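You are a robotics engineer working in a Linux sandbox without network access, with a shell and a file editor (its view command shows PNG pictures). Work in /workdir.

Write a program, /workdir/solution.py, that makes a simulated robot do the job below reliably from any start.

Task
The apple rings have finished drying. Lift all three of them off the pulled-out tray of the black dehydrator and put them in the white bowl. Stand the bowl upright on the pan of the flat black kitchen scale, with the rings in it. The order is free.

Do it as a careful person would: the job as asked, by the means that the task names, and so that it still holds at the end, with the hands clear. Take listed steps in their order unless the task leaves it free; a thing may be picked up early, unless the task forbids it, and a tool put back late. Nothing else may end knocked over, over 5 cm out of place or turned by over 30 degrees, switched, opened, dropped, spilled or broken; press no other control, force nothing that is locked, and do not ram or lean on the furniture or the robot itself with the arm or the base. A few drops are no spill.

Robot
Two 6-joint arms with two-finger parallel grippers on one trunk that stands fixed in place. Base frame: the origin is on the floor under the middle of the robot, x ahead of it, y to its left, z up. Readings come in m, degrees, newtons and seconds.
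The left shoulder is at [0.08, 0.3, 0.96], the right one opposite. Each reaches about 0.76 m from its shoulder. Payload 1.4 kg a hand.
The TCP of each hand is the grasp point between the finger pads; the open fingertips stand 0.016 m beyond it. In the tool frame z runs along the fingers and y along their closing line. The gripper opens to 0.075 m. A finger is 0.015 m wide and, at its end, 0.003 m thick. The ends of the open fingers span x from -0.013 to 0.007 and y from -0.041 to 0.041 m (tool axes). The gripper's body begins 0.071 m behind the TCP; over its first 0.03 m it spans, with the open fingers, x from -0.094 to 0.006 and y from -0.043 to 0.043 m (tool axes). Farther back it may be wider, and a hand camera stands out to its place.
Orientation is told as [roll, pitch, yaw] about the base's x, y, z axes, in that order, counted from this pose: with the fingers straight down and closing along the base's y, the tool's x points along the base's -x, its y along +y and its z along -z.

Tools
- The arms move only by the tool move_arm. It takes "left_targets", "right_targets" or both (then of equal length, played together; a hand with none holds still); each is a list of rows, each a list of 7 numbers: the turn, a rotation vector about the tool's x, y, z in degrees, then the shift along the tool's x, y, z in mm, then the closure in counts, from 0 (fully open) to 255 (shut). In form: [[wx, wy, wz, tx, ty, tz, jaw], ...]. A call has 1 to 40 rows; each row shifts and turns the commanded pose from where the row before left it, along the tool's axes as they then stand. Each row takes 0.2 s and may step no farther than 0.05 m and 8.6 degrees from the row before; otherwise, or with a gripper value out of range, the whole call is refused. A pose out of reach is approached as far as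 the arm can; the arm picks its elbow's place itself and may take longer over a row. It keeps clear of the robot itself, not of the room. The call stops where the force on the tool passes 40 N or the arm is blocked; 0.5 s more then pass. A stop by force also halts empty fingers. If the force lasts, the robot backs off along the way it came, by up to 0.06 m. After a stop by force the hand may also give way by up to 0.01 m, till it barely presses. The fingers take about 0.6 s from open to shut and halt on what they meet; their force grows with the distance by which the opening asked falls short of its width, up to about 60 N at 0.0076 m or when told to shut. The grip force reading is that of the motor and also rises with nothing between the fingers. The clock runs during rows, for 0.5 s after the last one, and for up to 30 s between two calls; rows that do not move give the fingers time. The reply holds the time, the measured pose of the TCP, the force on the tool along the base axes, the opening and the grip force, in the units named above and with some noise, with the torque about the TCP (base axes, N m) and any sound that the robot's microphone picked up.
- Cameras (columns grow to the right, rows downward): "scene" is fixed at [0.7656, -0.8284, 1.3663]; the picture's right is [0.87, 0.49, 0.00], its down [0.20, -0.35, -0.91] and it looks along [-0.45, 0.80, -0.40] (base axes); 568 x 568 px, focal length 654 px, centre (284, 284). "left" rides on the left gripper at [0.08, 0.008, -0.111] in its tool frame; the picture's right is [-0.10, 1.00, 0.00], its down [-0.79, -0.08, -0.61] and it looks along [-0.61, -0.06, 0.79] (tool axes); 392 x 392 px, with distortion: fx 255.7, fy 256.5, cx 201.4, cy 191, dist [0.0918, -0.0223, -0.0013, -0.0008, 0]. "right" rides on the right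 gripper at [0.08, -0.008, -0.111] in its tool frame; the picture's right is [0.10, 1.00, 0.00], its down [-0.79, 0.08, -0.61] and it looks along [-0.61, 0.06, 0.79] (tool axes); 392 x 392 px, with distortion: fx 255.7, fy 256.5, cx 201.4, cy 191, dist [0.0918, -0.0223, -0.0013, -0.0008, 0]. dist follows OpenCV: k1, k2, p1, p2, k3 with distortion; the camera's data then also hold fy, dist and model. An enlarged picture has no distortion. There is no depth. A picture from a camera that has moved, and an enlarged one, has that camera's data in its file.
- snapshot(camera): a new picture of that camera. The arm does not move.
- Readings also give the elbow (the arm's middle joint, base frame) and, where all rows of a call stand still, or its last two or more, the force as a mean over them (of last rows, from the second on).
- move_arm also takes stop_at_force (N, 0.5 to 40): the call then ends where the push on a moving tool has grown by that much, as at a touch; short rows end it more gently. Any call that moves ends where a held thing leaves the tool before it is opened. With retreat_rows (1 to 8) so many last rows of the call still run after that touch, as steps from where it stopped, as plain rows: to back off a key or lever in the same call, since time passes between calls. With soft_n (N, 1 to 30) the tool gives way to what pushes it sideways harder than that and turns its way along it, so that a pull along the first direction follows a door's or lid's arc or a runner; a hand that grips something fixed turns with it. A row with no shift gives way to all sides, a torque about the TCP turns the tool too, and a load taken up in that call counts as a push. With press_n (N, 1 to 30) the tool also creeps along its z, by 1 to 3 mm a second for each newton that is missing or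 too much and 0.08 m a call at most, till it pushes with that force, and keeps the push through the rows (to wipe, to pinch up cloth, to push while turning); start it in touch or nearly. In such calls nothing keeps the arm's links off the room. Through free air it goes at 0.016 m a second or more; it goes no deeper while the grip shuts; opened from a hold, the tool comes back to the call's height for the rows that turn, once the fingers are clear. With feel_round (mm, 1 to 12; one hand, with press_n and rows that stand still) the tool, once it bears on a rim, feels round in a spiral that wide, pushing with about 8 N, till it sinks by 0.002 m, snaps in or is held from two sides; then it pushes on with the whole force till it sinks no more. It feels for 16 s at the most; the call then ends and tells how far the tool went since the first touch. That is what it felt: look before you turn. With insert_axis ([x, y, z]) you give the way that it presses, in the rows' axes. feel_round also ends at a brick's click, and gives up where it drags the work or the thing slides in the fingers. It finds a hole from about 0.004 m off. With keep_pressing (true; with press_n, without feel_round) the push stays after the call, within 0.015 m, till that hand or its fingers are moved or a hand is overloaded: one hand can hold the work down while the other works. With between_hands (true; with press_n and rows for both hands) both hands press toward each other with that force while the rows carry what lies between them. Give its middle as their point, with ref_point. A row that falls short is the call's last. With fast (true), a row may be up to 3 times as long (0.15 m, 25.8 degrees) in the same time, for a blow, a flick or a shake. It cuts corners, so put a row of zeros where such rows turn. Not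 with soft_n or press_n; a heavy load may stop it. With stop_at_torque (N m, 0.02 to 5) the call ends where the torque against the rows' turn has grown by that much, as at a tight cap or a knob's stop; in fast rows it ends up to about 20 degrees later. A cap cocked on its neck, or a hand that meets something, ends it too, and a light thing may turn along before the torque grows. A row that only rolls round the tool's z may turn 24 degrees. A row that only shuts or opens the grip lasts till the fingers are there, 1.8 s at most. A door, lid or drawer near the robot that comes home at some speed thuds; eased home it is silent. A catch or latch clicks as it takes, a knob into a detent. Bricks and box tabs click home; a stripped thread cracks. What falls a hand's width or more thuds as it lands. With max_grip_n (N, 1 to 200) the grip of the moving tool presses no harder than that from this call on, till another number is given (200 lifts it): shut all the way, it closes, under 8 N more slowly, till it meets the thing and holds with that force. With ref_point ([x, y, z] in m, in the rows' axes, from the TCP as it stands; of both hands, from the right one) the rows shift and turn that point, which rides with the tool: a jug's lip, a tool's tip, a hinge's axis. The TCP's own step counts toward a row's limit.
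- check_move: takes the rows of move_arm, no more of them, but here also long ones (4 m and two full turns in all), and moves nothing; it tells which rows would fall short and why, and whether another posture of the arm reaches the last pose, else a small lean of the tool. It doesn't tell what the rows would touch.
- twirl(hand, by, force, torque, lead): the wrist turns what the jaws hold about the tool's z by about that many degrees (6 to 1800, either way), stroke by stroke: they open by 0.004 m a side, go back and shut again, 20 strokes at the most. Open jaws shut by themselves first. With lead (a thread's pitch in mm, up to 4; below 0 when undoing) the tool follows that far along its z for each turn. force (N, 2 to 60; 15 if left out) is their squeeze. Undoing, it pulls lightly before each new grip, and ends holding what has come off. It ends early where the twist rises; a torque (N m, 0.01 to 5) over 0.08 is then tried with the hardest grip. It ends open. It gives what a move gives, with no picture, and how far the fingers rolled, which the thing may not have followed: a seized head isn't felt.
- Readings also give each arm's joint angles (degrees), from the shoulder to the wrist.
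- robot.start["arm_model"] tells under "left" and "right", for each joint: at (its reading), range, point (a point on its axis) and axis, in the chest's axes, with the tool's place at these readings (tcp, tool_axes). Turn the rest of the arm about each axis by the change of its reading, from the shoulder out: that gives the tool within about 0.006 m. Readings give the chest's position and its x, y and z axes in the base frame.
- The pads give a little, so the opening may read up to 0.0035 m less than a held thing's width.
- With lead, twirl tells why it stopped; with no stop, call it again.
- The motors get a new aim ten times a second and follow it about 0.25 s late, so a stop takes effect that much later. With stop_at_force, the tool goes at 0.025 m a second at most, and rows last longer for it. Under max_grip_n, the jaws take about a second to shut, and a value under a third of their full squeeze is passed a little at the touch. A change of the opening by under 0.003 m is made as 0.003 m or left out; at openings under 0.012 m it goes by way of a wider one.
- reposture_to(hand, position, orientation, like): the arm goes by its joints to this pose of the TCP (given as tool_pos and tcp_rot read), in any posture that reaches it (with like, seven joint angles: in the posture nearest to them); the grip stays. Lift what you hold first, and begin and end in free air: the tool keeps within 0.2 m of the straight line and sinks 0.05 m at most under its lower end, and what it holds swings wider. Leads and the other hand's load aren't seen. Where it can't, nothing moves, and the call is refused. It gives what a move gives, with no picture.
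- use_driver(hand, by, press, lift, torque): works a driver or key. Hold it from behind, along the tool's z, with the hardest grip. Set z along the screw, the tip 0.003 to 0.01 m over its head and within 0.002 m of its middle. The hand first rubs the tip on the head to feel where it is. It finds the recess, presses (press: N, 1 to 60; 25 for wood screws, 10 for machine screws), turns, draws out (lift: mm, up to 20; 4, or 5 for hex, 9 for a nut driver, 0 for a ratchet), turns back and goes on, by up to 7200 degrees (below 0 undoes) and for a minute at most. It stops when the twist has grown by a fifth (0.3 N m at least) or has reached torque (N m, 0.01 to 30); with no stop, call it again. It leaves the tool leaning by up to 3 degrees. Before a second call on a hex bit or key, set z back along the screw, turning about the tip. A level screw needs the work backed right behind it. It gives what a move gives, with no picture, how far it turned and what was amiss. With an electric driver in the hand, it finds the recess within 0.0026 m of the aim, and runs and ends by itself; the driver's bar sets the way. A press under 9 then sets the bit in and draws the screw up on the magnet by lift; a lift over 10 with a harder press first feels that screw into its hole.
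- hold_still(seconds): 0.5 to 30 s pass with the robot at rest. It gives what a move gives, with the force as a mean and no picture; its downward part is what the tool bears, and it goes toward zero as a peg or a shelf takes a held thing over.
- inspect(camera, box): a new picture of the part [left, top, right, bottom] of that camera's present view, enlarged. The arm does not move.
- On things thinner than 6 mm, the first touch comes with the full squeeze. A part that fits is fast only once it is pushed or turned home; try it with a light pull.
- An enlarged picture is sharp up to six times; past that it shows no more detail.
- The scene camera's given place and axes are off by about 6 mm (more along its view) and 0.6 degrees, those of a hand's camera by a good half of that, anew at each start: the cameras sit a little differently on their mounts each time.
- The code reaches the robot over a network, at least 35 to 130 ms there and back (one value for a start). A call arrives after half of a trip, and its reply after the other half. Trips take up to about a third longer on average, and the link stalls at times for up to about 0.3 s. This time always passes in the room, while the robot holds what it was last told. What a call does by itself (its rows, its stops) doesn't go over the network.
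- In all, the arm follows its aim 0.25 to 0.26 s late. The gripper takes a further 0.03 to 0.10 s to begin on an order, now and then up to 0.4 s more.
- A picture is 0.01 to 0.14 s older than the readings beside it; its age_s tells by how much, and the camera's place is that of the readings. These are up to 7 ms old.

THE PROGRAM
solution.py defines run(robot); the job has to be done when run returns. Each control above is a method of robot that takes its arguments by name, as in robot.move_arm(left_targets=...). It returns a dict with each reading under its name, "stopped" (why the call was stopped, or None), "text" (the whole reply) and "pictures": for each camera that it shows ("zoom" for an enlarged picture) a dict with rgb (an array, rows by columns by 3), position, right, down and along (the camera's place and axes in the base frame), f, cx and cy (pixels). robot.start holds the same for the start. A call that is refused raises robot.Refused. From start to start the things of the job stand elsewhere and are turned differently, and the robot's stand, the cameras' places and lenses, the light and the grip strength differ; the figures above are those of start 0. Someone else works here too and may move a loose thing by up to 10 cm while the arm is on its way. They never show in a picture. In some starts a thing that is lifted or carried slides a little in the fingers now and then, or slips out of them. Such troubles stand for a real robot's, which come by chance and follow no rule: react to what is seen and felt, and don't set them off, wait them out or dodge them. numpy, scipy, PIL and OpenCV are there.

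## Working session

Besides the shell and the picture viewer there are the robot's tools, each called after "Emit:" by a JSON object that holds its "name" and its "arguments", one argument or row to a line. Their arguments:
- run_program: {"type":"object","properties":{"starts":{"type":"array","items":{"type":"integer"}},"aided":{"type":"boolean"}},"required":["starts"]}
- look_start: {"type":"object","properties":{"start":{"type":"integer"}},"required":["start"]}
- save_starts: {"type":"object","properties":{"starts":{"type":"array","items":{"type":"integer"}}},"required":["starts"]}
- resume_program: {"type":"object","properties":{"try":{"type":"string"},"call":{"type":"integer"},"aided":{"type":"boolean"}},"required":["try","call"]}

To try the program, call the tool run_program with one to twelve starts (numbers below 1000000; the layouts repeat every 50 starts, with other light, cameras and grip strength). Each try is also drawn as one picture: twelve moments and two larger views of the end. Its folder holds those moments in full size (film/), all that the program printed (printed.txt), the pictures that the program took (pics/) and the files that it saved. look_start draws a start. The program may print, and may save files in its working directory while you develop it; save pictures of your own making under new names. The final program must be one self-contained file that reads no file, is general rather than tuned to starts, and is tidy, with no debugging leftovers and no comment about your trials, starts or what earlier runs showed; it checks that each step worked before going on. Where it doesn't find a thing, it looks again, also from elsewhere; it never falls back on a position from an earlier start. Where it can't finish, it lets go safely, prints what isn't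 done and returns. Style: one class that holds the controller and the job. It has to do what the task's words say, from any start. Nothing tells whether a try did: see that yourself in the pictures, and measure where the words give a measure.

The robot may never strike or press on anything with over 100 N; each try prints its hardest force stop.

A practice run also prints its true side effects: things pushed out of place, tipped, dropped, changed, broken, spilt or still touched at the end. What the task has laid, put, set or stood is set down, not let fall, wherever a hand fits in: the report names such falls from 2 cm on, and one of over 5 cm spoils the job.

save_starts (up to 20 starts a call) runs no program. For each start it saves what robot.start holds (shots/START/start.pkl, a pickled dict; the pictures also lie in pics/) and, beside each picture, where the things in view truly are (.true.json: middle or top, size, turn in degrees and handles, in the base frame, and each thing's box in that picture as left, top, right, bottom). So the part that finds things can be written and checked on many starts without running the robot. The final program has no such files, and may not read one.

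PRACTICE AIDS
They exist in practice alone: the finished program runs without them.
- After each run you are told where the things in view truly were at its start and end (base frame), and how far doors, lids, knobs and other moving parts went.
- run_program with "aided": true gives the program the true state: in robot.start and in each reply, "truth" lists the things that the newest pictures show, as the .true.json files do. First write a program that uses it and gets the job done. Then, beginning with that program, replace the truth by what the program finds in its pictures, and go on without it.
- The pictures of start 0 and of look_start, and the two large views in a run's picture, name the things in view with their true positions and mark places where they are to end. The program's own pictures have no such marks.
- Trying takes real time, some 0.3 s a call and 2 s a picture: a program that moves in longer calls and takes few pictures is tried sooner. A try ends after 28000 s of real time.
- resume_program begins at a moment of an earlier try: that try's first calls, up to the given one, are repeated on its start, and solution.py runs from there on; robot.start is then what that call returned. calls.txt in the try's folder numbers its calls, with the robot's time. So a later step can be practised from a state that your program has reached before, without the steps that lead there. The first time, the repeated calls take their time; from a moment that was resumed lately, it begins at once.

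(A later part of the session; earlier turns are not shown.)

```bash
cd /workdir/dev; cat p_job.py
```

```text
    # ------------------------------------------------------------------ looking

    def _face(self, hand, place, distance):
        """Takes the hand to where its camera sees this place clear of the fingers, as steeply as it can."""
        for tilt in range(15, 46, 5):
            axes = self._pointing(self._azimuth(hand, place), tilt)
            tcp = place - axes @ (self.arms[hand].camera_place + distance * CLEAR_SIGHT)
            tcp[2] = max(tcp[2], TRAVEL_Z)
            if self._at_ease(hand, tcp, axes):
                break
        self._travel(hand, tcp, axes)

    def _see(self, view, model, near=None, within=0.14):
        fits = self._find(view, model, near, within)
        if near is not None and model is self.models.ring:
            fits.sort(key=lambda fit: self._gap(fit.place, near))
        return self._levelled(view, fits)

    def _levelled(self, view, fits):
        """Things at rest lie level, so a tilt that they seem to have corrects the hand's lean, and their places."""
        if fits and view.camera in HANDS:
            arm = self.arms[view.camera]
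            correction = Rotation.from_rotvec(np.cross(fits[0].axis, UP)).as_matrix()
            turn = self._turn("z", self._azimuth(view.camera, view.tcp))
            lean = turn.T @ correction @ turn @ arm.lean
            if self._angle(lean) < 7:
                arm.lean = lean
                view.tool, view.axes = correction @ view.tool, correction @ view.axes
                view.origin = view.tcp + correction @ (view.origin - view.tcp)
                for fit in fits:
                    fit.axis = correction @ fit.axis
                    fit.pose[:5] = *(view.tcp + correction @ (fit.place - view.tcp)), *(fit.axis[:2] / fit.axis[2])
        return fits

    def _lookouts(self, hand, model, known=None, everywhere=True):
        """Places worth a look: the last known one, what the scene camera shows, then all the counter in reach."""
        if known:
            yield known.place
        for fit in self._find(self._snapshot("scene"), model):
            yield np.r_[fit.place[:2], model.height]
        foot = self.arms[hand].points[0]
        for radius in (0.5, 0.38) if everywhere else ():
            for azimuth in -np.sign(foot[1]) * np.array([25, 0, 48, -20]):
                yield np.r_[foot[:2] + radius * self._turn("z", azimuth)[:2, 0], model.height]

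    def _look_for(self, hand, model, known):
        for place in self._lookouts(hand, model, known):
            self._face(hand, place + self._turn("z", self._azimuth(hand, place)) @ model.focus, model.distance)
            view = self._snapshot(hand)
            if model is self.models.scale and self._bowl_on_pan():
                self._mask_bowl(view, self.bowl)
            fits = self._see(view, model, place, 0.25)
            if fits:
                return fits[0]
        raise RuntimeError(f"the {model.name} is not to be seen")

    def _look_for_bowl(self, hand):
        self.bowl = self._look_for(hand, self.models.bowl, self.bowl)

    def _see_bowl_from_afar(self):
        return (self._find(self._snapshot("scene"), self.models.bowl, self.bowl.place) or [None])[0]

    def _bowl_shift(self):
        """How far the scene camera shows the bowl to have moved since a hand was over it; NaN if it cannot tell."""
        now = self.bowl_from_afar and self._see_bowl_from_afar()
        return self._beside(now.view, now.place, self.bowl_from_afar.place) if now else np.nan

    def _look_for_scale(self):
        self.scale = self._look_for("right", self.models.scale, self.scale)

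    def _see_loose_rings(self, view, near, within):
        rings = self._see(view, self.models.ring, near, within)
        return [ring for ring in rings if not self._lies_in_bowl(view, ring.place)]

    def _note_rings(self, view, near=None):
        """Brings the list of loose rings up to date for the part of the counter that this view shows."""
        found = self._see_loose_rings(view, near, 0.4)
        hidden = [ring for ring in self.loose_rings
                  if not self._lookup(view.free, self._project(view, ring.place + 0.04 * self._circle(8)[1])).all()
                  and all(self._gap(ring.place, new.place) > 0.05 for new in found)]
        self.loose_rings = found + hidden
        return found

    def _other_rings(self, ring):
        return [other for other in self.loose_rings if self._gap(other.place, ring.place) > 0.04]

    def _lies_in_bowl(self, view, ring):
        """Whether a ring has light ground round it, and is seen through the bowl's mouth."""
        around = self._colours(view, ring + 0.042 * self._circle(24)[1])
        if len(around) and np.percentile(around[:, 1], 30) < 50:
            return False
        bowl = (self._find(view, self.models.bowl, ring - 0.015 * UP, 0.1) or [self.bowl])[0]
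        mouth, sight = bowl.place + BOWL_RIM_Z * bowl.axis, ring - view.origin
        entry = view.origin + sight * ((mouth - view.origin) @ bowl.axis) / (sight @ bowl.axis)
        return np.linalg.norm(entry - mouth) < BOWL_RADIUS - 0.005 or self._gap(bowl.place, ring) < 0.04

    def _look_for_rings(self):
        """Looks from one place after another until a loose ring turns up; in earnest while some are missing."""
        for hand in HANDS:
            self._take_over(hand)
            for place in self._lookouts(hand, self.models.ring, everywhere=self.rings_in_bowl < RING_COUNT):
                if self._gap(place, self.bowl.place) > 0.055:
                    self._face(hand, place, self.models.ring.distance)
                    if self._note_rings(self._snapshot(hand)):
                        return
        self.counter_searched = True

    def _bowl_shows_rings(self):
        """Whether the last view of the bowl has a ring in it, or at least some red skin."""
        pile = [RING_RADIUS * self._circle(36)[1] + height * UP for height in np.arange(0.004, 0.034, 0.002)]
        skin = self._red(self._colours(self.bowl.view, self.bowl.place + np.vstack(pile)))
        return skin.sum() > 3 or bool(self._find(self.bowl.view, self.models.ring, self.bowl.place + 0.02 * UP, 0.05))

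    def _take_over(self, hand):
        """Clears the other hand out of the way."""
        self._park("left" if hand == "right" else "right")

    # ------------------------------------------------------------------ the rings

    def _ring_grip(self, hand, ring):
        """A pose with the fingertips down on either side of the ring and clear of other things, or None.

        The hand comes from its shoulder, slanting inward as it will over the bowl.  It swings round where the ring
        lies askew or has been missed from there; after a miss it also reaches a little deeper.
        """
        missed = [miss.azimuth for miss in self.missed_grips
                  if miss.hand == hand and self._gap(miss.ring, ring.place) < 0.025]
        if len(missed) > 4:
            return None
        tips = ring.place - (PINCH_DEPTH + 0.001 * min(len(missed), 3)) * ring.axis
        others = np.array([other.place for other in self._other_rings(ring)]).reshape(-1, 1, 3)
        inward = -np.sign(self.arms[hand].points[0, 1])
        ahead = inward * max(inward * self._azimuth(hand, ring.place), LEAST_SLANT)
        choices = []
        for swing in (0, -12, 12, -23, 23, -35, 35, -47, 47, -60, 60):
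            azimuth = ahead + swing
            away, across, upward = ring.axis @ self._turn("z", azimuth)
            roll, steeper = -np.degrees(np.arctan2(across, upward)), max(np.degrees(np.arctan2(away, upward)) - 7, 0)
            drawback = abs(swing) + 5 * max(abs(roll) - 7, 0) + sum(100 for old in missed if abs(old - azimuth) < 18)
            choices.append((drawback, azimuth, roll, steeper))
        for _, azimuth, roll, steeper in sorted(choices, key=lambda choice: choice[0]):
            gripper = ring.place + GRIPPER_FOOTPRINT @ self._turn("z", azimuth).T
            if self._gap(gripper, self.bowl.place).min() < BOWL_RADIUS + 0.016:
                continue
            if self._gap(gripper[:2], others).min(initial=1) < RING_RADIUS + 0.004:
                continue
            for tilt, short in ((38, 0), (42, 0), (45, 0), (48, 0), (48, 0.006)):
                axes = self._pointing(azimuth, tilt - steeper, roll)
                place = tips - short * self._outward(hand, ring.place) - axes @ FINGERTIP
                if self._at_ease(hand, place, axes):
                    return SimpleNamespace(hand=hand, ring=ring.place, azimuth=azimuth, place=place, axes=axes)
        return None

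    def _ring_drop(self, hand, most_tilt=50):
        """Places for the TCP just within the rim on the tray's side and low in the bowl, and its axes; or None."""
        bowl = self.bowl.place
        outward = self._outward(hand, bowl)
        for tilt in range(34, most_tilt + 1, 2):
            axes = self._pointing(self._azimuth(hand, bowl), tilt)
            beyond = min(0.003 + 0.0011 * (tilt - 34), 0.014)
            height = 0.021 + 0.0004 * (tilt - 34) + 0.004 * self.rings_in_bowl
            inside = bowl + beyond * outward + height * UP - axes @ FINGERTIP
            over = bowl + 0.02 * (np.cross(UP, outward) - outward) + (BOWL_RIM_Z + 0.018) * UP - axes @ FINGERTIP
            if self._at_ease(hand, inside, axes, 0.004) and self._at_ease(hand, over, axes, 0.004):
                return over, inside, axes
        return None

    def _hover_over(self, hand, ring):
        """Closes in on a ring, looking again at each stage; gives it as last seen, and the pose to grip it in."""
        grip, hover = self._ring_grip(hand, ring), 0.05
        self._face(hand, ring.place, self.models.ring.distance)
        self.loose_rings = self._other_rings(ring)
        found = self._note_rings(self._snapshot(hand), ring.place)
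        for _ in range(7):
            if not found:
                break
            ring, grip = found[0], self._ring_grip(hand, found[0])
            if grip is None:
                raise RuntimeError(f"the {hand} hand cannot get at a ring")
            if hover == 0:
                return ring, grip
            self._travel(hand, grip.place + hover * ring.axis, grip.axes, within=0.004)
            self.loose_rings = self._other_rings(ring)
            found = self._see_loose_rings(self._snapshot(hand), ring.place, 0.14)
            if found:
                moved = np.linalg.norm(found[0].place - ring.place)
                hover = 0.05 if moved > 0.03 else 0.022 if moved > 0.005 or hover > 0.03 else 0
                self.loose_rings = [found[0]] + self._other_rings(found[0])
        self.missed_grips.append(grip)
        raise RuntimeError("a ring is not where it was seen")

    def _pinch_ring(self, hand, ring):
        """Shuts the fingers on a ring where it lies; gives it as last seen, and the grip."""
        self._grip(hand, FULL_OPENING)
        ring, grip = self._hover_over(hand, ring)
        self._go(hand, grip.place, grip.axes, within=0.0018, pace=0.008)
        self.missed_grips.append(grip)
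        face = ring.place + 0.02 * self._circle(24)[1] @ self._frames(ring.pose[None])[0]
        colours = self._colours(self._snapshot(hand), face)
        if np.sum(colours[:, 1] > 70) < 0.6 * len(colours) or np.linalg.norm(self._pose(hand)[0] - grip.place) > 0.008:
            raise RuntimeError("the fingers did not come down round the ring")
        self._grip(hand, 0.0, RING_GRIP_N)
        return ring, grip

    def _pick_ring(self, hand, ring):
        """Lifts a ring.  One that keeps the fingers at its full width sits on two bulges, so it is taken anew."""
        self.counter_searched = False
        ring, grip = self._pinch_ring(hand, ring)
        if self._opening(hand) > 2 * RING_RADIUS - 0.002 and self._ring_grip(hand, ring):
            ring, grip = self._pinch_ring(hand, ring)
        self.arms[hand].held = SimpleNamespace(name="ring", place=grip.place, axes=grip.axes, width=(0.045, 0.068))
        self._check_hold(hand)
        self._go(hand, grip.place + 0.028 * UP, grip.axes, within=0.006, pace=0.01)
        self._check_hold(hand)
        self.missed_grips.pop()
        self.loose_rings = self._other_rings(ring)

    def _check_hold(self, hand):
        held = self.arms[hand].held
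        if not held.width[0] < self._opening(hand) < held.width[1]:
            raise RuntimeError(f"the {held.name} is not between the fingers")

    def _way_into_bowl(self, hand):
        drop = self._ring_drop(hand)
        if drop is None:
            raise RuntimeError(f"the {hand} hand cannot reach into the bowl")
        return drop

    def _hover_over_bowl(self, hand):
        """Brings the hand to rest over the bowl, where it sees best how the bowl stands."""
        from_afar = self._see_bowl_from_afar()
        for _ in range(4):
            over, _, axes = self._way_into_bowl(hand)
            self._rise(hand, over[2] + 0.005, pace=0.02)
            self._go(hand, over, axes, within=0.005, pace=0.025)
            view, expected = self._snapshot(hand), self.bowl.place
            if self.arms[hand].held:
                self._check_hold(hand)
                ring = view.tcp + view.tool @ FINGERTIP + 0.035 * self._circle(12)[1]
                self._mask(view, np.vstack([ring - 0.002 * UP, ring + 0.008 * UP]))
            fits = self._see(view, self.models.bowl, expected)
            if fits:
                self.bowl = fits[0]
            else:
                self._look_for_bowl(hand)
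            if fits and np.linalg.norm(self.bowl.place - expected) < 0.012:
                self.bowl_from_afar = from_afar
                return
        raise RuntimeError("the hand does not come to rest over the bowl")

    def _put_ring(self, hand):
        """Carries the ring low along the tray, then over the rim, and lets it go just above the bottom.

        It stops above the bowl for a look only where the scene camera cannot vouch that the bowl has stayed.
        """
        over, place = self._way_into_bowl(hand)[0], self._pose(hand)[0]
        if place[1] - over[1] > 0.19:
            place = np.array([place[0], over[1] + 0.15, max(place[2], over[2] - 0.035)])
            self._go(hand, place, self._pointing(self._azimuth(hand, place), 40), pace=0.025)
        if not self._bowl_shift() < 0.005:
            self._hover_over_bowl(hand)
        over, inside, axes = self._way_into_bowl(hand)
        self._rise(hand, over[2] + 0.005, pace=0.02)
        self._check_hold(hand)
        way = [self._past(hand, over, axes, least_sag=0.007), self._past(hand, 0.15 * over + 0.85 * inside, axes)]
        self._aim(hand, way, pace=0.025)
        if self._bowl_shift() > 0.012:
            raise RuntimeError("the bowl was moved")
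        self._go(hand, inside, axes, within=0.003, pace=0.01)
        self._check_hold(hand)
        self._grip(hand, self._opening(hand) + 0.008)
        self.arms[hand].held = None
        self.rings_in_bowl += 1
        self._go(hand, inside - 0.085 * axes[:, 2] + 0.012 * UP, axes, pace=0.015)
        self._grip(hand, FULL_OPENING)

    # ------------------------------------------------------------------ the bowl

    def _bowl_grip(self):
        """A pose that pinches the near rim: along the wall, or leaning out as far as the reach demands."""
        bowl, stance = self.bowl.place, Rotation.from_rotvec(np.cross(UP, self.bowl.axis)).as_matrix()
        place = bowl + stance @ ((BOWL_WALL - BOWL_RADIUS) * self._outward("right", bowl) + (BOWL_RIM_Z - 0.011) * UP)
        for tilt in np.arange(BOWL_WALL_SLOPE, 40, 2):
            axes = stance @ self._pointing(self._azimuth("right", bowl), tilt) @ self._turn("z", 90)
            if self._at_ease("right", place, axes, sag=0.02):
                break
        return place, axes

    def _hover_at_rim(self):
        """Brings the right hand to rest just over the near rim, where its camera looks down into the bowl."""
        for _ in range(5):
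            expected = self.bowl.place
            place, axes = self._bowl_grip()
            self._travel("right", place - 0.035 * axes[:, 2] + 0.02 * UP, axes, within=0.005)
            fits = self._see(self._snapshot("right"), self.models.bowl, expected)
            if not fits:
                raise RuntimeError("the bowl went out of sight")
            self.bowl = fits[0]
            if np.linalg.norm(self.bowl.place - expected) < 0.008:
                return
        raise RuntimeError("the hand does not come to rest over the bowl's rim")

    def _pick_bowl(self):
        self._grip("right", 0.045)
        self._hover_at_rim()
        place, axes = self._bowl_grip()
        self._go("right", place, axes, within=0.003, pace=0.012)
        self.counter_searched = False
        self._grip("right", 0.0, BOWL_GRIP_N)
        self.arms["right"].held = SimpleNamespace(
            name="bowl", place=place, axes=axes, width=(0.0015, 0.022), foot=None, axis=None, support=0.0)
        self._check_hold("right")
        self._watch_bowl()

    def _hold_bowl_at(self, foot, within, pace):
        """Moves the held bowl until its foot is at this place, as level as the reach allows."""
        held = self.arms["right"].held
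        level = self._pointing(self._azimuth("right", foot), BOWL_WALL_SLOPE) @ self._turn("z", 90)
        level = Rotation.from_rotvec(np.cross(level @ held.axis, UP)).as_matrix() @ level
        for tilt in range(0, 20, 2):
            axes = self._tilted_out("right", foot, level, tilt)
            if self._at_ease("right", foot - axes @ held.foot, axes, sag=0.016):
                break
        dip = BOWL_FOOT_RADIUS * np.sin(np.radians(tilt))
        self._go("right", foot + dip * UP - axes @ held.foot, axes, within, pace)
        self._check_hold("right")

    def _watch_bowl(self):
        """Sees how the bowl now sits in the fingers; gives the view, with the bowl masked."""
        view, held = self._snapshot("right"), self.arms["right"].held
        bowl = self._find_held_bowl(view)
        if bowl is None:
            raise RuntimeError("the bowl does not sit well in the fingers")
        if bowl.support > held.support or np.linalg.norm(bowl.axis @ view.tool - held.axis) > 0.1:
            held.foot, held.axis = (bowl.place - view.tcp) @ view.tool, bowl.axis @ view.tool
            held.support = bowl.support
        self._mask_bowl(view, bowl)
        return view

    def _carry_bowl(self, goal, recheck=None):
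        """Takes the bowl just clear of the ground to the goal, which recheck may amend from a view on arrival."""
        self._pick_bowl()
        start = self.bowl.place
        height = max(start[2], goal[2]) + 0.016
        self._hold_bowl_at(np.r_[start[:2], height], 0.005, 0.008)
        self._watch_bowl()
        self._hold_bowl_at(np.r_[start[:2], height], 0.005, 0.008)
        self._hold_bowl_at(np.r_[goal[:2], height], 0.005, 0.015)
        view = self._watch_bowl()
        if recheck:
            goal = np.r_[recheck(view)[:2], goal[2]]
            self._hold_bowl_at(np.r_[goal[:2], height], 0.005, 0.015)
        self._set_down("right", height - goal[2])
        self._grip("right", 0.038)
        self.arms["right"].held = None
        place, axes = self._pose("right")
        self._go("right", place - 0.035 * axes[:, 2] + 0.025 * UP, axes, pace=0.012)
        self._grip("right", FULL_OPENING)
        self.bowl.pose[:3] = goal
        self._look_for_bowl("right")

    def _room_by_tray(self):
        """How far the tray's side lies to the left of the bowl's middle, as the left hand sees it."""
        rings = np.array([ring.place for ring in self.loose_rings])
        ring = rings[self._gap(rings, self.bowl.place).argmin()]
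        self._take_over("left")
        self._face("left", 0.4 * ring + 0.6 * self.bowl.place + 0.02 * UP, 0.3)
        view = self._snapshot("left")
        bowl = (self._see(view, self.models.bowl, self.bowl.place) or [self.bowl])[0].place
        along = rings[:, 0].min() + np.arange(-0.04, 0.06, 0.004)
        rooms = np.arange(0.04, ring[1] - bowl[1] - RING_RADIUS, 0.002)
        lines = [self._colours(view, np.array([[x, bowl[1] + room, bowl[2] + TRAY_HEIGHT] for x in along]))
                 for room in rooms]
        light = np.array([np.log(np.percentile(line[:, 1], 30) + 5) if len(line) > 8 else np.nan for line in lines])
        steps = np.nan_to_num([light[k - 5:k].mean() - light[k:k + 5].mean() for k in range(5, len(light) - 4)])
        return rooms[5 + steps.argmax()] if steps.max(initial=0) > 0.4 else None

    def _loading_place(self):
        """The free spot beside the tray that is nearest to the left arm; the counter reaches as far as the scale."""
        room = self._room_by_tray()
        self._take_over("right")
        self._look_for_scale()
        self._look_for_bowl("right")
        bowl = self.bowl.place
        front = self.scale.place[0] - SCALE_HALF @ abs(self._scale_axes()[0])
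        xs = front + BOWL_FOOT_RADIUS + np.arange(0, 0.2, 0.004)
        ys = bowl[1] + (room - BOWL_RADIUS - 0.003 if room else 0.0) - np.arange(0, 0.1, 0.004)
        spots = np.stack(np.meshgrid(xs, ys, self._counter_level()), -1).reshape(-1, 3)
        free = self._gap_to_scale(spots) > 0.065
        for ring in self.loose_rings:
            free &= self._gap(spots, ring.place) > 0.13
        return min(spots[free], key=lambda spot: self._gap(spot, self.arms["left"].points[0]), default=bowl)

    def _bring_bowl(self):
        """Stands the bowl where the left hand reaches into it with ease, unless it is about there already."""
        spot = self._loading_place()
        foot = self.arms["left"].points[0]
        if self._gap(spot, foot) < self._gap(self.bowl.place, foot) - 0.012:
            self._carry_bowl(spot)
        self.bowl_brought_to = self.bowl.place

    # ------------------------------------------------------------------ the scale

    def _scale_axes(self):
        return self._turn("z", np.degrees(self.scale.pose[5]))[:, :2]

    def _gap_to_scale(self, places):
        beyond = abs((places - self.scale.place) @ self._scale_axes()) - SCALE_HALF
        return np.linalg.norm(np.maximum(beyond, 0), axis=-1)

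    def _counter_level(self):
        """The counter's height as the right arm reads it, taken from where it sees the bowl stand."""
        return self.bowl.place[2] - SCALE_HEIGHT * (self._gap_to_scale(self.bowl.place) == 0)

    def _pan(self):
        return self.scale.place + PAN_OFFSET * self._scale_axes()[:, 0]

    def _bowl_on_pan(self):
        return bool(self.bowl and self.scale and self.bowl.axis[2] > 0.99
                    and self._gap(self.bowl.place, self._pan()) < PAN_HALF - BOWL_FOOT_RADIUS - 0.011)

    def _pan_beneath(self, view):
        """The pan's middle as seen past the held bowl.  An unseen scale is trusted only if it proved to have stayed."""
        model = self.models.scale
        fits = self._find_again(view, model, self.scale) or self._find(view, model, self.scale.place)
        if fits:
            self.scale = self._levelled(view, fits)[0]
        elif self.scale_missed_at is None or self._gap(self.scale_missed_at, self.scale.place) > 0.015:
            self.scale_missed_at = self.scale.place
            raise RuntimeError("the scale is not to be seen beneath the bowl")
        return self._pan()

    def _weigh_bowl(self):
        self._take_over("right")
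        self._look_for_scale()
        self._look_for_bowl("right")
        if not self._bowl_on_pan():
            self._carry_bowl(np.r_[self._pan()[:2], self._counter_level() + SCALE_HEIGHT], self._pan_beneath)
            self.loose_rings = []
            self._look_for_scale()
        if not self._bowl_shows_rings():
            self._hover_at_rim()
        if not self._bowl_shows_rings():
            self.rings_in_bowl = 0

    # ------------------------------------------------------------------ the job

    def _advance(self):
        """Does the next thing that is still to be done; tells whether there was one."""
        if self.bowl is None:
            self._take_over("right")
            self._look_for_bowl("right")
        if not self.loose_rings and not self.counter_searched:
            self._look_for_rings()
        for hand in ("right", "left") if self._bowl_on_pan() else ("left",):
            rings = [ring for ring in self.loose_rings if self._ring_grip(hand, ring)]
            brought = self.bowl_brought_to is not None and self._gap(self.bowl.place, self.bowl_brought_to) < 0.03
            if rings and hand == "left" and not brought and not self._ring_drop(hand, most_tilt=42):
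                self._bring_bowl()
                return True
            if rings and self._ring_drop(hand):
                self._take_over(hand)
                if self.bowl.view.camera != hand:
                    self._look_for_bowl(hand)
                    self._hover_over_bowl(hand)
                    return True
                self._pick_ring(hand, min(rings, key=lambda ring: self._gap(ring.place, self.bowl.place)))
                self._put_ring(hand)
                return True
        if not self._bowl_on_pan():
            self._weigh_bowl()
            return True
        return False

    def _put_back(self, hand, held):
        if self._gap(self._pose(hand)[0], held.place) > 0.02:
            self._rise(hand, held.place[2] + (0.035 if held.name == "bowl" else 0.08), pace=0.01)
            above = np.r_[held.place[:2], self._pose(hand)[0][2]]
            self._go(hand, above, held.axes, within=0.006, pace=0.015)
        if self._pose(hand)[0][2] > held.place[2] + 0.004:
            self._set_down(hand, self._pose(hand)[0][2] - held.place[2])

    def _let_go(self, hand):
        """Puts back what the hand still holds once its fingers have settled, and lifts it clear."""
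        arm = self.arms[hand]
        held, arm.held = arm.held, None
        if held:
            self._play(hand, np.zeros((15, 6)))
            if self._opening(hand) > 0.0015:
                self._put_back(hand, held)
        if arm.jaw == SHUT:
            self._grip(hand, self._opening(hand) + 0.025)
        self._rise(hand, pace=0.02)
        self._grip(hand, FULL_OPENING)

    def _clear_hands(self):
        for hand in HANDS:
            try:
                self._let_go(hand)
                self._park(hand)
            except (RuntimeError, self.robot.Refused) as setback:
                print(f"While drawing back: {setback}.")

    def run(self):
        for hand in HANDS:
            self._calibrate(hand, self.robot.start["pictures"][hand])
        self._clear_hands()
        for _ in range(30):
            try:
                if not self._advance():
                    break
            except (RuntimeError, self.robot.Refused) as setback:
                print(f"Trying again, as {setback}.")
                self._clear_hands()
        self._clear_hands()
        if self.loose_rings:
            print(f"Not done: {len(self.loose_rings)} of the rings could not be put in the bowl.")
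        elif self.rings_in_bowl < RING_COUNT:
            print(f"Not sure: no ring lies about, but only {self.rings_in_bowl} were seen to go into the bowl.")
        if not self._bowl_on_pan():
            print("Not done: the bowl does not stand on the scale's pan.")


def run(robot):
    AppleRingJob(robot).run()
```

```bash
cd /workdir/dev; cat p_see.py; cat tail_dev.py
```

```text
    # ------------------------------------------------------------------ pictures

    def _snapshot(self, camera):
        picture = self.robot.snapshot(camera=camera)["pictures"][camera]
        if camera in HANDS:
            self._calibrate(camera, picture)
        return self._view(camera, picture)

    @staticmethod
    def _camera_axes(picture):
        return Rotation.from_matrix(np.column_stack([picture[k] for k in ("right", "down", "along")])).as_matrix()

    def _view(self, camera, picture):
        """A picture with its camera's pose; a hand's camera is corrected and its gripper masked."""
        axes = self._camera_axes(picture)
        view = SimpleNamespace(
            camera=camera, rgb=np.asarray(picture["rgb"], np.float32), edges={},
            axes=axes, origin=np.array(picture["position"], float),
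            focal=np.array([picture["f"], picture.get("fy", picture["f"])]),
            centre=np.array([picture["cx"], picture["cy"]]), dist=np.array(picture.get("dist", np.zeros(5))))
        view.free = np.ones(view.rgb.shape[:2], np.uint8)
        if camera in HANDS:
            arm = self.arms[camera]
            read = axes @ arm.camera_axes.T
            view.tcp = view.origin - read @ arm.camera_given
            view.tool = self._lean(camera, view.tcp) @ read
            view.axes = view.tool @ arm.camera_axes
            view.origin = view.tcp + view.tool @ arm.camera_place
            finger = FINGER_HULL + [0.0, self._opening(camera) / 2, 0.0]
            for hull in (finger, finger * [1, -1, 1], BODY_HULL):
                self._mask(view, view.tcp + hull @ view.tool.T)
        return view

    def _mask_bowl(self, view, bowl):
        walls = [radius * self._circle(24)[1] + z * UP for radius, z in BOWL_PROFILE]
        self._mask(view, bowl.place + np.vstack(walls) @ self._frames(bowl.pose[None])[0])

    def _mask(self, view, points):
        """Marks what the convex body through these points covers as hidden."""
        hull = cv2.convexHull(np.round(self._project(view, points)).astype(np.int32))
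        cv2.fillConvexPoly(view.free, hull, 0)
        cv2.polylines(view.free, [hull], True, 0, 5)

    @staticmethod
    def _project(view, points):
        local = (points - view.origin) @ view.axes
        depth = np.maximum(local[..., 2], 0.005)
        x, y = local[..., 0] / depth, local[..., 1] / depth
        k1, k2, p1, p2, k3 = view.dist
        r2 = np.minimum(x * x + y * y, 2.0)
        gain = 1 + r2 * (k1 + r2 * (k2 + r2 * k3)) + 2 * p1 * y + 2 * p2 * x
        return np.stack([x * gain + p2 * r2, y * gain + p1 * r2], -1) * view.focal + view.centre

    @staticmethod
    def _lookup(image, pixels):
        """The image's values at these pixels, zero outside it."""
        col, row = np.round(pixels[..., 0]).astype(int), np.round(pixels[..., 1]).astype(int)
        inside = (col >= 2) & (row >= 2) & (col < image.shape[1] - 2) & (row < image.shape[0] - 2)
        values = image[np.where(inside, row, 0), np.where(inside, col, 0)]
        return values * inside.reshape(inside.shape + (1,) * (image.ndim - 2))

    @staticmethod
    def _edges(view, model):
        """The model's mix of colours, and for 16 directions the distance to its nearest edge, in eighths of a pixel.

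        The first 16 maps tell light-to-dark from dark-to-light, the last 16 do not.
        """
        if model.name not in view.edges:
            image = cv2.GaussianBlur(np.maximum(view.rgb @ np.float32(model.mix), 0), (0, 0), 0.7)
            soft = cv2.GaussianBlur(np.sqrt(image + 10), (0, 0), 0.8) * 100
            gx, gy = cv2.Sobel(soft, cv2.CV_32F, 1, 0), cv2.Sobel(soft, cv2.CV_32F, 0, 1)
            found = cv2.Canny(gx.astype(np.int16), gy.astype(np.int16), 35, 70, L2gradient=True) > 0
            if model.pale:
                width, level = model.pale
                pale = cv2.erode(view.rgb[..., 1], np.ones((width, width), np.uint8)) > level
                found &= cv2.dilate(np.uint8(pale), np.ones((width + 6, width + 6), np.uint8)) > 0
            angle = np.arctan2(gy, gx)
            maps = np.empty((32, *image.shape), np.uint8)
            for k in range(16):
                blank = np.uint8(~(found & (np.cos(angle - k * np.pi / 8) > 0.93)))
                maps[k] = np.minimum(cv2.distanceTransform(blank, cv2.DIST_L2, 3), 31) * 8 + 0.5
            maps[16:24] = maps[24:] = np.minimum(maps[:8], maps[8:16])
            view.edges[model.name] = image, maps
        return view.edges[model.name]

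    # ------------------------------------------------------------------ outlines
    # An outline takes poses (rows of x, y, z, two slopes of the thing's axis, further
    # values) and gives short segments, anticlockwise from above, and for each whether the
    # inside is lighter (1), darker (-1) or either (0), and whether it can be seen.

    @staticmethod
    def _frames(poses, yaw=0.0):
        axis = np.column_stack([poses[:, 3:5], np.ones(len(poses))])
        axis /= np.linalg.norm(axis, axis=1, keepdims=True)
        yaw = np.broadcast_to(yaw, len(poses))
        side = np.cross(axis, np.column_stack([np.cos(yaw), np.sin(yaw), 0 * yaw]))
        side /= np.linalg.norm(side, axis=1, keepdims=True)
        return np.stack([np.cross(side, axis), side, axis], 1)

    @staticmethod
    def _circle(count):
        turn = np.linspace(0, 2 * np.pi, count + 1)
        return turn, np.column_stack([np.cos(turn), np.sin(turn), 0 * turn])

    @staticmethod
    def _polyline(corners, counts):
        pieces = [np.linspace(a, b, n, endpoint=False) for a, b, n in zip(corners, corners[1:], counts)]
        return np.vstack(pieces + [corners[-1]])

    def _ring_outline(self, view, poses, detail):
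        turn, circle = self._circle(20 * detail)
        radius = RING_RADIUS + poses[:, 5:6] * np.cos(5 * turn) + poses[:, 6:7] * np.sin(5 * turn)
        points = poses[:, None, :3] + (radius[..., None] * circle) @ self._frames(poses)
        return points[:, :-1], points[:, 1:], np.ones(len(turn) - 1), True

    def _bowl_outline(self, view, poses, detail):
        frames = self._frames(poses)
        axis = frames[:, 2]
        rim = poses[:, None, :3] + (self._circle(24 * detail)[1] * BOWL_RADIUS + UP * BOWL_RIM_Z) @ frames
        middle = poses[:, :3] + axis * BOWL_SPHERE_Z
        sight = view.origin - middle
        ratio = np.minimum(BOWL_RADIUS / np.linalg.norm(sight, axis=1), 0.99)[:, None, None]
        sight /= np.linalg.norm(sight, axis=1, keepdims=True)
        side = np.cross(axis, sight)
        side /= np.linalg.norm(side, axis=1, keepdims=True)
        turn = np.linspace(-1.5, 1.5, 12 * detail + 1)[:, None]
        round_it = np.sin(turn) * side[:, None] - np.cos(turn) * np.cross(sight, side)[:, None]
        wall = middle[:, None] + BOWL_RADIUS * (ratio * sight[:, None] + np.sqrt(1 - ratio ** 2) * round_it)
        height = ((wall[:, 1:] + wall[:, :-1]) / 2 - poses[:, None, :3]) @ axis[..., None]
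        shown = np.hstack([np.ones((len(poses), 24 * detail), bool), abs(height[..., 0] - 0.037) < 0.025])
        near_rim = ((rim[:, 1:] - middle[:, None]) * sight[:, None]).sum(-1) > 0.02
        sign = np.hstack([near_rim, np.zeros((len(poses), 12 * detail))])
        return np.hstack([rim[:, :-1], wall[:, :-1]]), np.hstack([rim[:, 1:], wall[:, 1:]]), sign, shown

    def _scale_outline(self, view, poses, detail):
        corners = [np.r_[(SCALE_HALF - SCALE_CORNER_RADIUS) * [np.sign(np.cos(a)), np.sign(np.sin(a))], 0.0]
                   + SCALE_CORNER_RADIUS * np.array([np.cos(a + b), np.sin(a + b), 0.0])
                   for a in np.radians([45, 135, 225, 315]) for b in np.radians([-45, -15, 15, 45])]
        body = self._polyline(corners + corners[:1], [1, 1, 1, 4 * detail, 1, 1, 1, 3 * detail] * 2)
        display = self._polyline(np.c_[SCALE_DISPLAY[[0, 1, 2, 3, 0]], np.zeros(5)], [detail, 3 * detail] * 2)
        frames = self._frames(poses, poses[:, 5])
        first, last = (poses[:, None, :3] + np.vstack([body[part], display[part]]) @ frames
                       for part in (slice(None, -1), slice(1, None)))
        sign = np.r_[-np.ones(len(body) - 1), np.ones(len(display) - 1)]
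        facing = (np.cross(last - first, UP) * (view.origin - first)).sum(-1) > 0
        flank = 0.005 * (facing & (sign < 0))[..., None] * UP
        return first - flank, last - flank, sign, True

    def _finger_outline(self, view, poses, detail):
        finger = self._polyline(FINGER_OUTLINE + [0.0, FULL_OPENING / 2, 0.0], [14, 1, 2, 5, 6])
        other = finger[::-1] * [1, -1, 1]
        first, last = (view.tcp + (np.vstack([finger[part], other[part]]) + poses[:, None]) @ view.tool.T
                       for part in (slice(None, -1), slice(1, None)))
        return first, last, -np.ones(first.shape[1]), True

    def _segments(self, view, model, poses, detail):
        """An outline in the picture: its points, their inward normals, signs and visibility."""
        first, last, sign, shown = model.outline(view, poses, detail)
        first, last = self._project(view, first), self._project(view, last)
        along = last - first
        normals = np.stack([along[..., 1], -along[..., 0]], -1)
        normals /= np.linalg.norm(normals, axis=-1, keepdims=True) + 1e-9
        pixels = (first + last) / 2
        return pixels, normals, np.broadcast_to(sign, pixels.shape[:2]), shown & (self._lookup(view.free, pixels) > 0)

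    def _match(self, view, model, poses, slack, detail=1):
        """For each pose: how well each outline point lies on an edge (0 to 1), and whether it is in sight."""
        distances = self._edges(view, model)[1]
        pixels, normals, sign, shown = self._segments(view, model, poses, detail)
        direction = np.round(np.arctan2(normals[..., 1], normals[..., 0]) * 8 / np.pi).astype(int)
        layer = (direction + 8 * (sign < 0)) % 16 + 16 * (sign == 0)
        col, row = (np.where(shown, np.round(pixels[..., k]), 0).astype(int) for k in (0, 1))
        return np.maximum(1 - (distances[layer, row, col] / (8 * slack)) ** 2, 0) * shown, shown

    def _fit(self, view, model, pose, spread, reaches):
        """Draws an outline onto the edges near it; spread says how far each value may stray."""
        image = self._edges(view, model)[0]
        spread = np.asarray(spread, float)
        offset = np.zeros(len(spread))
        for reach in reaches:
            poses = pose + (offset + np.vstack([0 * offset, 0.001 * np.eye(len(spread))])) * spread
            pixels, normals, sign, shown = self._segments(view, model, poses, 3)
            pixels, normals, sign = pixels[:, shown[0]], normals[0, shown[0]], sign[0, shown[0], None]
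            if len(sign) < 12:
                break
            steps = np.arange(-reach - 0.5, reach + 0.6, 0.25)
            probes = np.float32(pixels[0][:, None] + normals[:, None] * steps[:, None])
            profile = cv2.remap(image, probes, None, cv2.INTER_LINEAR, borderMode=cv2.BORDER_REPLICATE)
            slope, steps = profile[:, 4:] - profile[:, :-4], steps[2:-2]
            slope = np.where(sign == 0, abs(slope), slope * sign)
            best = (slope * np.exp(-0.25 * (steps / reach) ** 2)).argmax(1)
            strength = np.clip(slope[np.arange(len(best)), best] / 6, 0, 1) * (best > 0) * (best < len(steps) - 1)
            jacobian = ((pixels[1:] - pixels[0]) * normals).sum(-1).T / 0.001
            change = np.zeros(len(spread))
            for _ in range(5):
                weight = strength / (1 + ((steps[best] - jacobian @ change) * 4 / reach) ** 2) ** 1.5
                change = np.linalg.solve(jacobian.T * weight @ jacobian + np.eye(len(spread)),
                                         jacobian.T * weight @ steps[best] - offset)
            offset += change
        pose = pose + offset * spread
        hits, shown = self._match(view, model, pose[None], 2.0, 3)
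        return SimpleNamespace(pose=pose, place=pose[:3], axis=self._frames(pose[None])[0, 2] if len(pose) > 3 else UP,
                               view=view, hits=hits[0], shown=shown[0],
                               support=hits.sum() / max(shown.sum(), 0.6 * shown.size))

    def _guesses(self, view, model, slopes, height, near, within):
        """Poses that cover the view at about this height, each with the pixels it may be off by."""
        poses, slacks = [], []
        size, farthest = view.free.shape[0], 0.6 if view.camera in HANDS else 2.0
        for distance in np.exp(np.arange(np.log(0.08), np.log(farthest), model.step / model.radius)):
            slack = max(model.step * view.focal[0] / distance, 3.0)
            margin = 0.5 * model.radius * view.focal[0] / distance
            pixels = np.stack(np.meshgrid(*[np.arange(-margin, size + margin, slack)] * 2), -1).reshape(-1, 2)
            rays = np.c_[(pixels - view.centre) / view.focal, np.ones(len(pixels))] @ view.axes.T
            places = view.origin + distance * rays / np.linalg.norm(rays, axis=1, keepdims=True)
            keep = (abs(places[:, 2] - height) < HEIGHT_DOUBT) & (view.origin[2] - places[:, 2] > 0.27 * distance)
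            keep &= ((places[:, :2] > WORK_ZONE[0]) & (places[:, :2] < WORK_ZONE[1])).all(1)
            if near is not None:
                keep &= np.linalg.norm(places[:, :2] - near[:2], axis=1) < within
            for rest in model.rests:
                for slope in slopes:
                    poses.append(np.c_[places[keep], np.tile([*slope, *rest], (keep.sum(), 1))])
                    slacks.append(np.full((keep.sum(), 1), slack))
        return np.vstack(poses), np.vstack(slacks)

    def _best_fits(self, view, model, poses, slacks):
        """Fits the most promising of these guesses, no two alike; gives the fits, the clearest first."""
        scores = np.zeros(len(poses))
        for first in range(0, len(poses), 1000):
            part = slice(first, first + 1000)
            hits, shown = self._match(view, model, poses[part], slacks[part])
            scores[part] = hits.sum(1) / np.maximum(shown.sum(1), 0.7 * shown.shape[1])
        fits = []
        while len(fits) < 24 and scores.max(initial=0) > 0.3:
            best = scores.argmax()
            apart, slack = poses - poses[best], slacks[best, 0]
            scores[(np.linalg.norm(apart[:, :3], axis=1) < 0.008) & (abs(apart[:, 5:]).sum(1) < 0.5)] = 0
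            fits.append(self._fit(view, model, poses[best], model.spread, (1.5 * slack, slack, 3, 2, 2)))
        return sorted(fits, key=lambda fit: -fit.support)

    def _find(self, view, model, near=None, within=0.14):
        """All things of one kind in the view, the clearest first: those that lie level or, failing that, askew."""
        height = model.height if near is None else near[2]
        level = np.outer(model.nods, view.axes[:2, 2])
        askew = [tilt * way[:2] for tilt in model.tilts for way in self._circle(8)[1][1:]]
        found = []
        for slopes, steepest, support in ((level, 0.28, 0.0), (askew, 1.5 * max(model.tilts, default=0), 0.68)):
            if found or not len(slopes):
                break
            for fit in self._best_fits(view, model, *self._guesses(view, model, slopes, height, near, within)):
                fresh = all(self._beside(view, fit.place, other.place) > 0.5 * model.radius for other in found)
                likely = abs(fit.place[2] - height) < HEIGHT_DOUBT + 0.02 and np.linalg.norm(fit.pose[3:5]) < steepest
                if fresh and likely and fit.support > support and model.check(view, fit):
                    found.append(fit)
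        return found

    def _find_again(self, view, model, known):
        """Searches finely, close round where a thing was last seen."""
        shifts = np.arange(-0.021, 0.022, 0.003)
        places = known.place + np.stack(np.meshgrid(shifts, shifts, shifts), -1).reshape(-1, 3)
        poses = np.c_[places, np.tile([0.0, 0.0, *known.pose[5:]], (len(places), 1))]
        fits = self._best_fits(view, model, poses, np.full((len(poses), 1), 4.0))
        return [fit for fit in fits if model.check(view, fit)][:1]

    def _find_held_bowl(self, view):
        """The bowl's wall is part of a sphere, so between the fingers it can turn but hardly shift."""
        shifts, slopes = np.arange(-0.012, 0.013, 0.003), np.arange(-0.33, 0.34, 0.03)
        poses = np.stack(np.meshgrid(shifts, 0.0, shifts, slopes, slopes), -1).reshape(-1, 5)
        spheres = view.tcp + (HELD_BOWL_SPHERE + poses[:, :3]) @ view.tool.T
        poses[:, :3] = spheres - BOWL_SPHERE_Z * self._frames(poses)[:, 2]
        fits = self._best_fits(view, self.models.bowl, poses, np.full((len(poses), 1), 6.0))
        return fits[0] if fits and fits[0].support > 0.45 else None

    @staticmethod
    def _beside(view, places, other):
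        """How far these places lie beside the line of sight to the other one."""
        sight = (other - view.origin) / np.linalg.norm(other - view.origin)
        return np.linalg.norm(np.cross(places - other, sight), axis=-1)

    def _colours(self, view, points):
        pixels = self._project(view, points)
        return self._lookup(view.rgb, pixels)[self._lookup(view.free, pixels) > 0]

    @staticmethod
    def _red(colours):
        return colours[:, 0] > 1.35 * colours[:, 1:].max(1) + 4

    @staticmethod
    def _edge_on(view, place, axis):
        """Whether a circle is seen so flat that any straight edge would pass for it."""
        return (view.origin - place) @ axis < 0.2 * np.linalg.norm(view.origin - place)

    def _is_ring(self, view, fit):
        """A creamy face with a darker hole in it or, where it lies level, with red skin along its near side."""
        circle = self._circle(36)[1] @ self._frames(fit.pose[None])[0]
        sight = np.cross(fit.axis, np.cross(view.origin - fit.place, fit.axis))
        near_side = circle[circle @ sight > 0.4 * np.linalg.norm(sight)]
        skin = self._colours(view, fit.place + near_side * RING_RADIUS - fit.axis * 0.0035)
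        face, hole = (self._colours(view, fit.place + circle * radius) for radius in (0.021, 0.005))
        if fit.support < 0.6 or fit.shown.mean() < 0.55 or len(face) < 12 or self._edge_on(view, fit.place, fit.axis):
            return False
        red, green, blue = np.median(face, 0)
        creamy = blue < 0.95 * green or green > 245
        holed = creamy and fit.support > 0.7 and len(hole) > 0 and np.percentile(hole[:, 1], 30) < 0.68 * green
        skinned = fit.axis[2] > 0.97 and len(skin) > 3 and self._red(skin).mean() > 0.4
        return green > 0.78 * red and (holed or skinned)

    def _is_bowl(self, view, fit):
        mouth = fit.place + fit.axis * BOWL_RIM_Z
        inside = self._colours(view, mouth + self._circle(24)[1] * 0.055)
        if fit.support < 0.55 or fit.shown.mean() < 0.4 or len(inside) < 6 or self._edge_on(view, mouth, fit.axis):
            return False
        red, green, blue = np.median(inside, 0)
        return green > 70 and blue > 0.55 * red

    def _is_scale(self, view, fit):
        """The body's outline, and a light display inside the one that the last 24 points make up."""
        frame = self._frames(fit.pose[None], fit.pose[5])[0]
        display = self._colours(view, fit.place + (SCALE_DISPLAY.mean(0) @ frame[:2]) + 0.009 * self._circle(16)[1])
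        if fit.support < 0.58 or fit.shown.mean() < 0.4 or len(display) < 6:
            return False
        return fit.hits[-24:].sum() > 0.6 * max(fit.shown[-24:].sum(), 12) and np.percentile(display[:, 1], 70) > 75

    def _models(self):
        """For each kind of thing: its outline, its test, how to search for it and from where to look at it."""
        def model(name, outline, **special):
            usual = dict(mix=(0.3, 0.4, 0.3), pale=None, rests=[()], nods=[-0.06, 0.0, 0.06], tilts=[],
                         focus=np.zeros(3), distance=0.26)
            return SimpleNamespace(name=name, outline=outline, **{**usual, **special})

        spread = [0.02, 0.02, 0.02, 0.07, 0.07]
        return SimpleNamespace(
            ring=model("ring", self._ring_outline, check=self._is_ring, radius=RING_RADIUS, step=0.003,
                       height=COUNTER_Z + 0.02, mix=(0.0, 1.3, -0.6), pale=(3, 85), rests=[(0.0, 0.0)],
                       tilts=[0.27, 0.58, 1.0], spread=spread + [0.001, 0.001]),
            bowl=model("bowl", self._bowl_outline, check=self._is_bowl, radius=BOWL_RADIUS, step=0.004,
                       height=COUNTER_Z + 0.005, pale=(7, 55), tilts=[0.15, 0.3], spread=spread, focus=0.045 * UP),
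            scale=model("scale", self._scale_outline, check=self._is_scale, radius=0.12, step=0.007,
                        height=COUNTER_Z + SCALE_HEIGHT, rests=np.radians(np.arange(-90, 91, 6))[:, None],
                        nods=[0.0], spread=spread + [0.1], focus=np.array([-0.055, 0.0, 0.0]), distance=0.29),
            fingers=model("fingers", self._finger_outline, mix=(1.0, 0.0, 0.0)))

    def _calibrate(self, hand, picture):
        """Finds where the camera truly sits, once a picture shows both open fingertips clearly."""
        arm = self.arms[hand]
        if arm.calibrated or self._opening(hand) < FULL_OPENING - 0.001:
            return
        view = self._view(hand, picture)
        view.free[:] = 1
        steps = np.arange(-0.01, 0.0101, 0.00125)
        shifts = np.stack(np.meshgrid(steps, steps, steps), -1).reshape(-1, 3)
        shift = shifts[self._match(view, self.models.fingers, shifts, 3.0)[0].sum(1).argmax()]
        fit = self._fit(view, self.models.fingers, shift, [0.01] * 3, (3, 2, 2))
        if min(half.mean() for half in np.split(fit.hits, 2)) > 0.55:
            arm.camera_place, arm.calibrated = arm.camera_given - fit.place, True



import pickle, sys, time, traceback
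np.set_printoptions(precision=1, suppress=True, linewidth=200)
class Spy:
    def __init__(s, r):
        s.r = r; s.start = r.start; s.Refused = r.Refused; s.n = 0; s.truth = r.start.get('truth') or []; s.npic = 0
    def __getattr__(s, k):
        f = getattr(s.r, k)
        def g(**kw):
            rep = f(**kw); s.n += 1
            if rep.get('pictures'): s.truth = rep.get('truth') or []; s.npic += 1
            if rep.get('stopped') or 'ound' in rep.get('text', '').replace('round', ''): TR.write('      TEXT %s\n' % rep['text'].replace('\n', ' | ')[:900])
            return rep
        return g
TR = open('trace.txt', 'w')
class Dev(AppleRingJob):
    def __init__(s, r):
        s.finds = []; s.depth = 0; s.moves = []
        super().__init__(r)
    def say(s, *a): TR.write('%d t%.0f %s' % (s.robot.n, s.reading['time'], ' ' * s.depth) + ' '.join(str(x) for x in a) + '\n'); TR.flush()
    def _go(s, hand, place, axes, within=0.012, pace=0.04):
        n = s.robot.n
        try: super()._go(hand, place, axes, within, pace)
        finally:
            p, R = s._pose(hand)
            if s.robot.n > n: s.say('go', hand[0], place * 1000, 'tilt%.0f' % np.degrees(np.arccos(-axes[2, 2])), 'n%d' % (s.robot.n - n), 'err', (p - place) * 1000, '%.1fdeg' % s._angle(R @ axes.T), 'trail', (s.arms[hand].aim[0] - p) * 1000, 'w%.1f' % (s._opening(hand) * 1000))
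    def _play(s, hand, rows, **o):
        try: super()._play(hand, rows, **o)
        finally: s.moves.append((s.robot.n, hand, s.arms[hand].aim, {k: v for k, v in s.reading.items() if k.startswith(hand) or k in ('time', 'stopped')}))
    def _grip(s, hand, opening, force=None):
        if force and LOOK: s._extra(hand)
        super()._grip(hand, opening, force); s.say('grip', hand[0], round(opening * 1000), '-> w%.1f F%.1f' % (s._opening(hand) * 1000, s.reading[hand + '_gripper_force']))
    def _extra(s, hand):
        v = s._snapshot(hand); s._keep(v, 'none', None, 0, [])
    def _keep(s, view, name, near, within, fits):
        d = {k: (v.astype(np.uint8) if k == 'rgb' else np.copy(v) if isinstance(v, np.ndarray) else v) for k, v in vars(view).items() if k != 'edges'}
        s.finds.append(dict(n=s.robot.n, view=d, model=name, near=None if near is None else near.copy(), within=within, truth=s.robot.truth, fits=[(f.pose.copy(), f.support) for f in fits]))
    def _find(s, view, model, near=None, within=0.14):
        fits = super()._find(view, model, near, within); name = [k for k, v in vars(s.models).items() if v is model][0]
        s._keep(view, name, near, within, fits)
        tn = dict(ring='apple ring', bowl='used dish', scale='kitchen scale').get(name); dz = dict(ring=.003, bowl=-.034, scale=.009).get(name, 0)
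        C = np.array([t['centre'] for t in s.robot.truth if t['name'] == tn and 'centre' in t]).reshape(-1, 3) + [0, 0, dz]
        s.say('FIND', view.camera[0], name, *['%s s%.2f tilt%s' % (f.place * 1000, f.support, np.degrees(f.axis[:2])) + (' e%s;' % ((f.place - C[np.linalg.norm(C - f.place, axis=1).argmin()]) * 1000) if len(C) else ';') for f in fits],
              *[('true', t['centre'], t.get('tilt')) for t in s.robot.truth if t['name'] == tn and 'centre' in t and ((t.get('tilt') or 0) > 1 or not fits)])
        return fits
    def _find_held_bowl(s, view):
        f = super()._find_held_bowl(view); s._keep(view, 'bowl', None, 0.04, [f] if f else [])
        if not f: return f
        T = [t for t in s.robot.truth if t['name'] == 'used dish' and 'centre' in t]
        s.say('HELD s%.2f' % f.support, 'foot', (f.place - view.tcp) @ view.tool * 1000, 'tilt', np.degrees(f.axis[:2]), *[(t['centre'], t.get('tilt')) for t in T]); return f
    def _bowl_shift(s):
        r = super()._bowl_shift(); s.say('SHIFT %.1f' % (r * 1000), 'at', (s._pose('left')[0] + s._pose('left')[1] @ FINGERTIP - s.bowl.place) * 1000, [t['centre'] for t in s.robot.truth if t['name'] == 'used dish' and 'centre' in t]); return r
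    def _bowl_shows_rings(s):
        r = super()._bowl_shows_rings(); s.say('SHOWS', r); return r
    def _room_by_tray(s):
        r = super()._room_by_tray(); s.say('ROOM', r, [round(t['centre'][1] - .185, 3) for t in s.robot.truth if 'drying' in t['name']], [t['centre'] for t in s.robot.truth if t['name'] == 'used dish' and 'centre' in t]); return r
    def _pan_beneath(s, view):
        prior = s.scale.pose.copy(); s._keep(view, 'scale', prior[:3], 0.14, []); s.finds[-1]['prior'] = prior; r = super()._pan_beneath(view); s.say('beneath', r * 1000, 's%.2f' % s.scale.support); return r
def _traced(name):
    def f(s, *a, **k):
        s.say(name.upper(), *[x for x in a if isinstance(x, str)]); s.depth += 1
        try: return getattr(AppleRingJob, name)(s, *a, **k)
        except RuntimeError as e: s.say('!!', e); raise
        finally: s.depth -= 1
    setattr(Dev, name, f)
for _n in ('_pick_ring', '_put_ring', '_bring_bowl', '_weigh_bowl', '_carry_bowl', '_clear_hands', '_look_for_rings', '_hover_over_bowl'): _traced(_n)
LOOK = False
def run(robot):
    j = Dev(Spy(robot))
    try: j.run()
    finally:
        print('calls', j.robot.n, 'pics', j.robot.npic, 't', j.reading['time'], 'cal', [a.calibrated for a in j.arms.values()])
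        pickle.dump(dict(finds=j.finds, moves=j.moves), open('log.pkl', 'wb')); TR.close()

MESS = False
if MESS:
    def _mess_ring(s, hand):
        if not hasattr(s, 'rng'): s.rng = np.random.default_rng(int(np.asarray(s.robot.start['pictures']['scene']['rgb']).sum()))
        if s.rings_in_bowl == 2 and not hasattr(s, 'm1'):
            s.m1 = 1; over, inside, axes = s._ring_drop(hand); p = s._pose(hand)[0]; p = np.array([p[0], over[1] + .15, over[2]])
            s._rise(hand, over[2]); s._go(hand, p, axes); d = s.rng.uniform(.075, .125); u = (p - over) / np.linalg.norm(p - over)
            s._go(hand, over + u * (d - .02), axes, within=.005); s._grip(hand, .075); s.arms[hand].held = None
            raise RuntimeError('DROPPED ring at %.3f' % d)
        return _put0(s, hand)
    _put0 = Dev._put_ring; Dev._put_ring = _mess_ring
    def _mess_bowl(s, foot, within, pace):
        if s.rings_in_bowl >= 2 and not hasattr(s, 'm2') and s._gap(foot, s.bowl.place) > .1 and hasattr(s, 'rng'):
            s.m2 = 1; d = s.rng.uniform(.085, .115); f = foot + (np.r_[s.bowl.place[:2], foot[2]] - foot) * d / abs(foot[1] - s.bowl.place[1])
            AppleRingJob._hold_bowl_at(s, f, within, pace); s._grip('right', .04); s.arms['right'].held = None
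            raise RuntimeError('DROPPED bowl at %.3f' % d)
        return AppleRingJob._hold_bowl_at(s, foot, within, pace)
    Dev._hold_bowl_at = _mess_bowl
```

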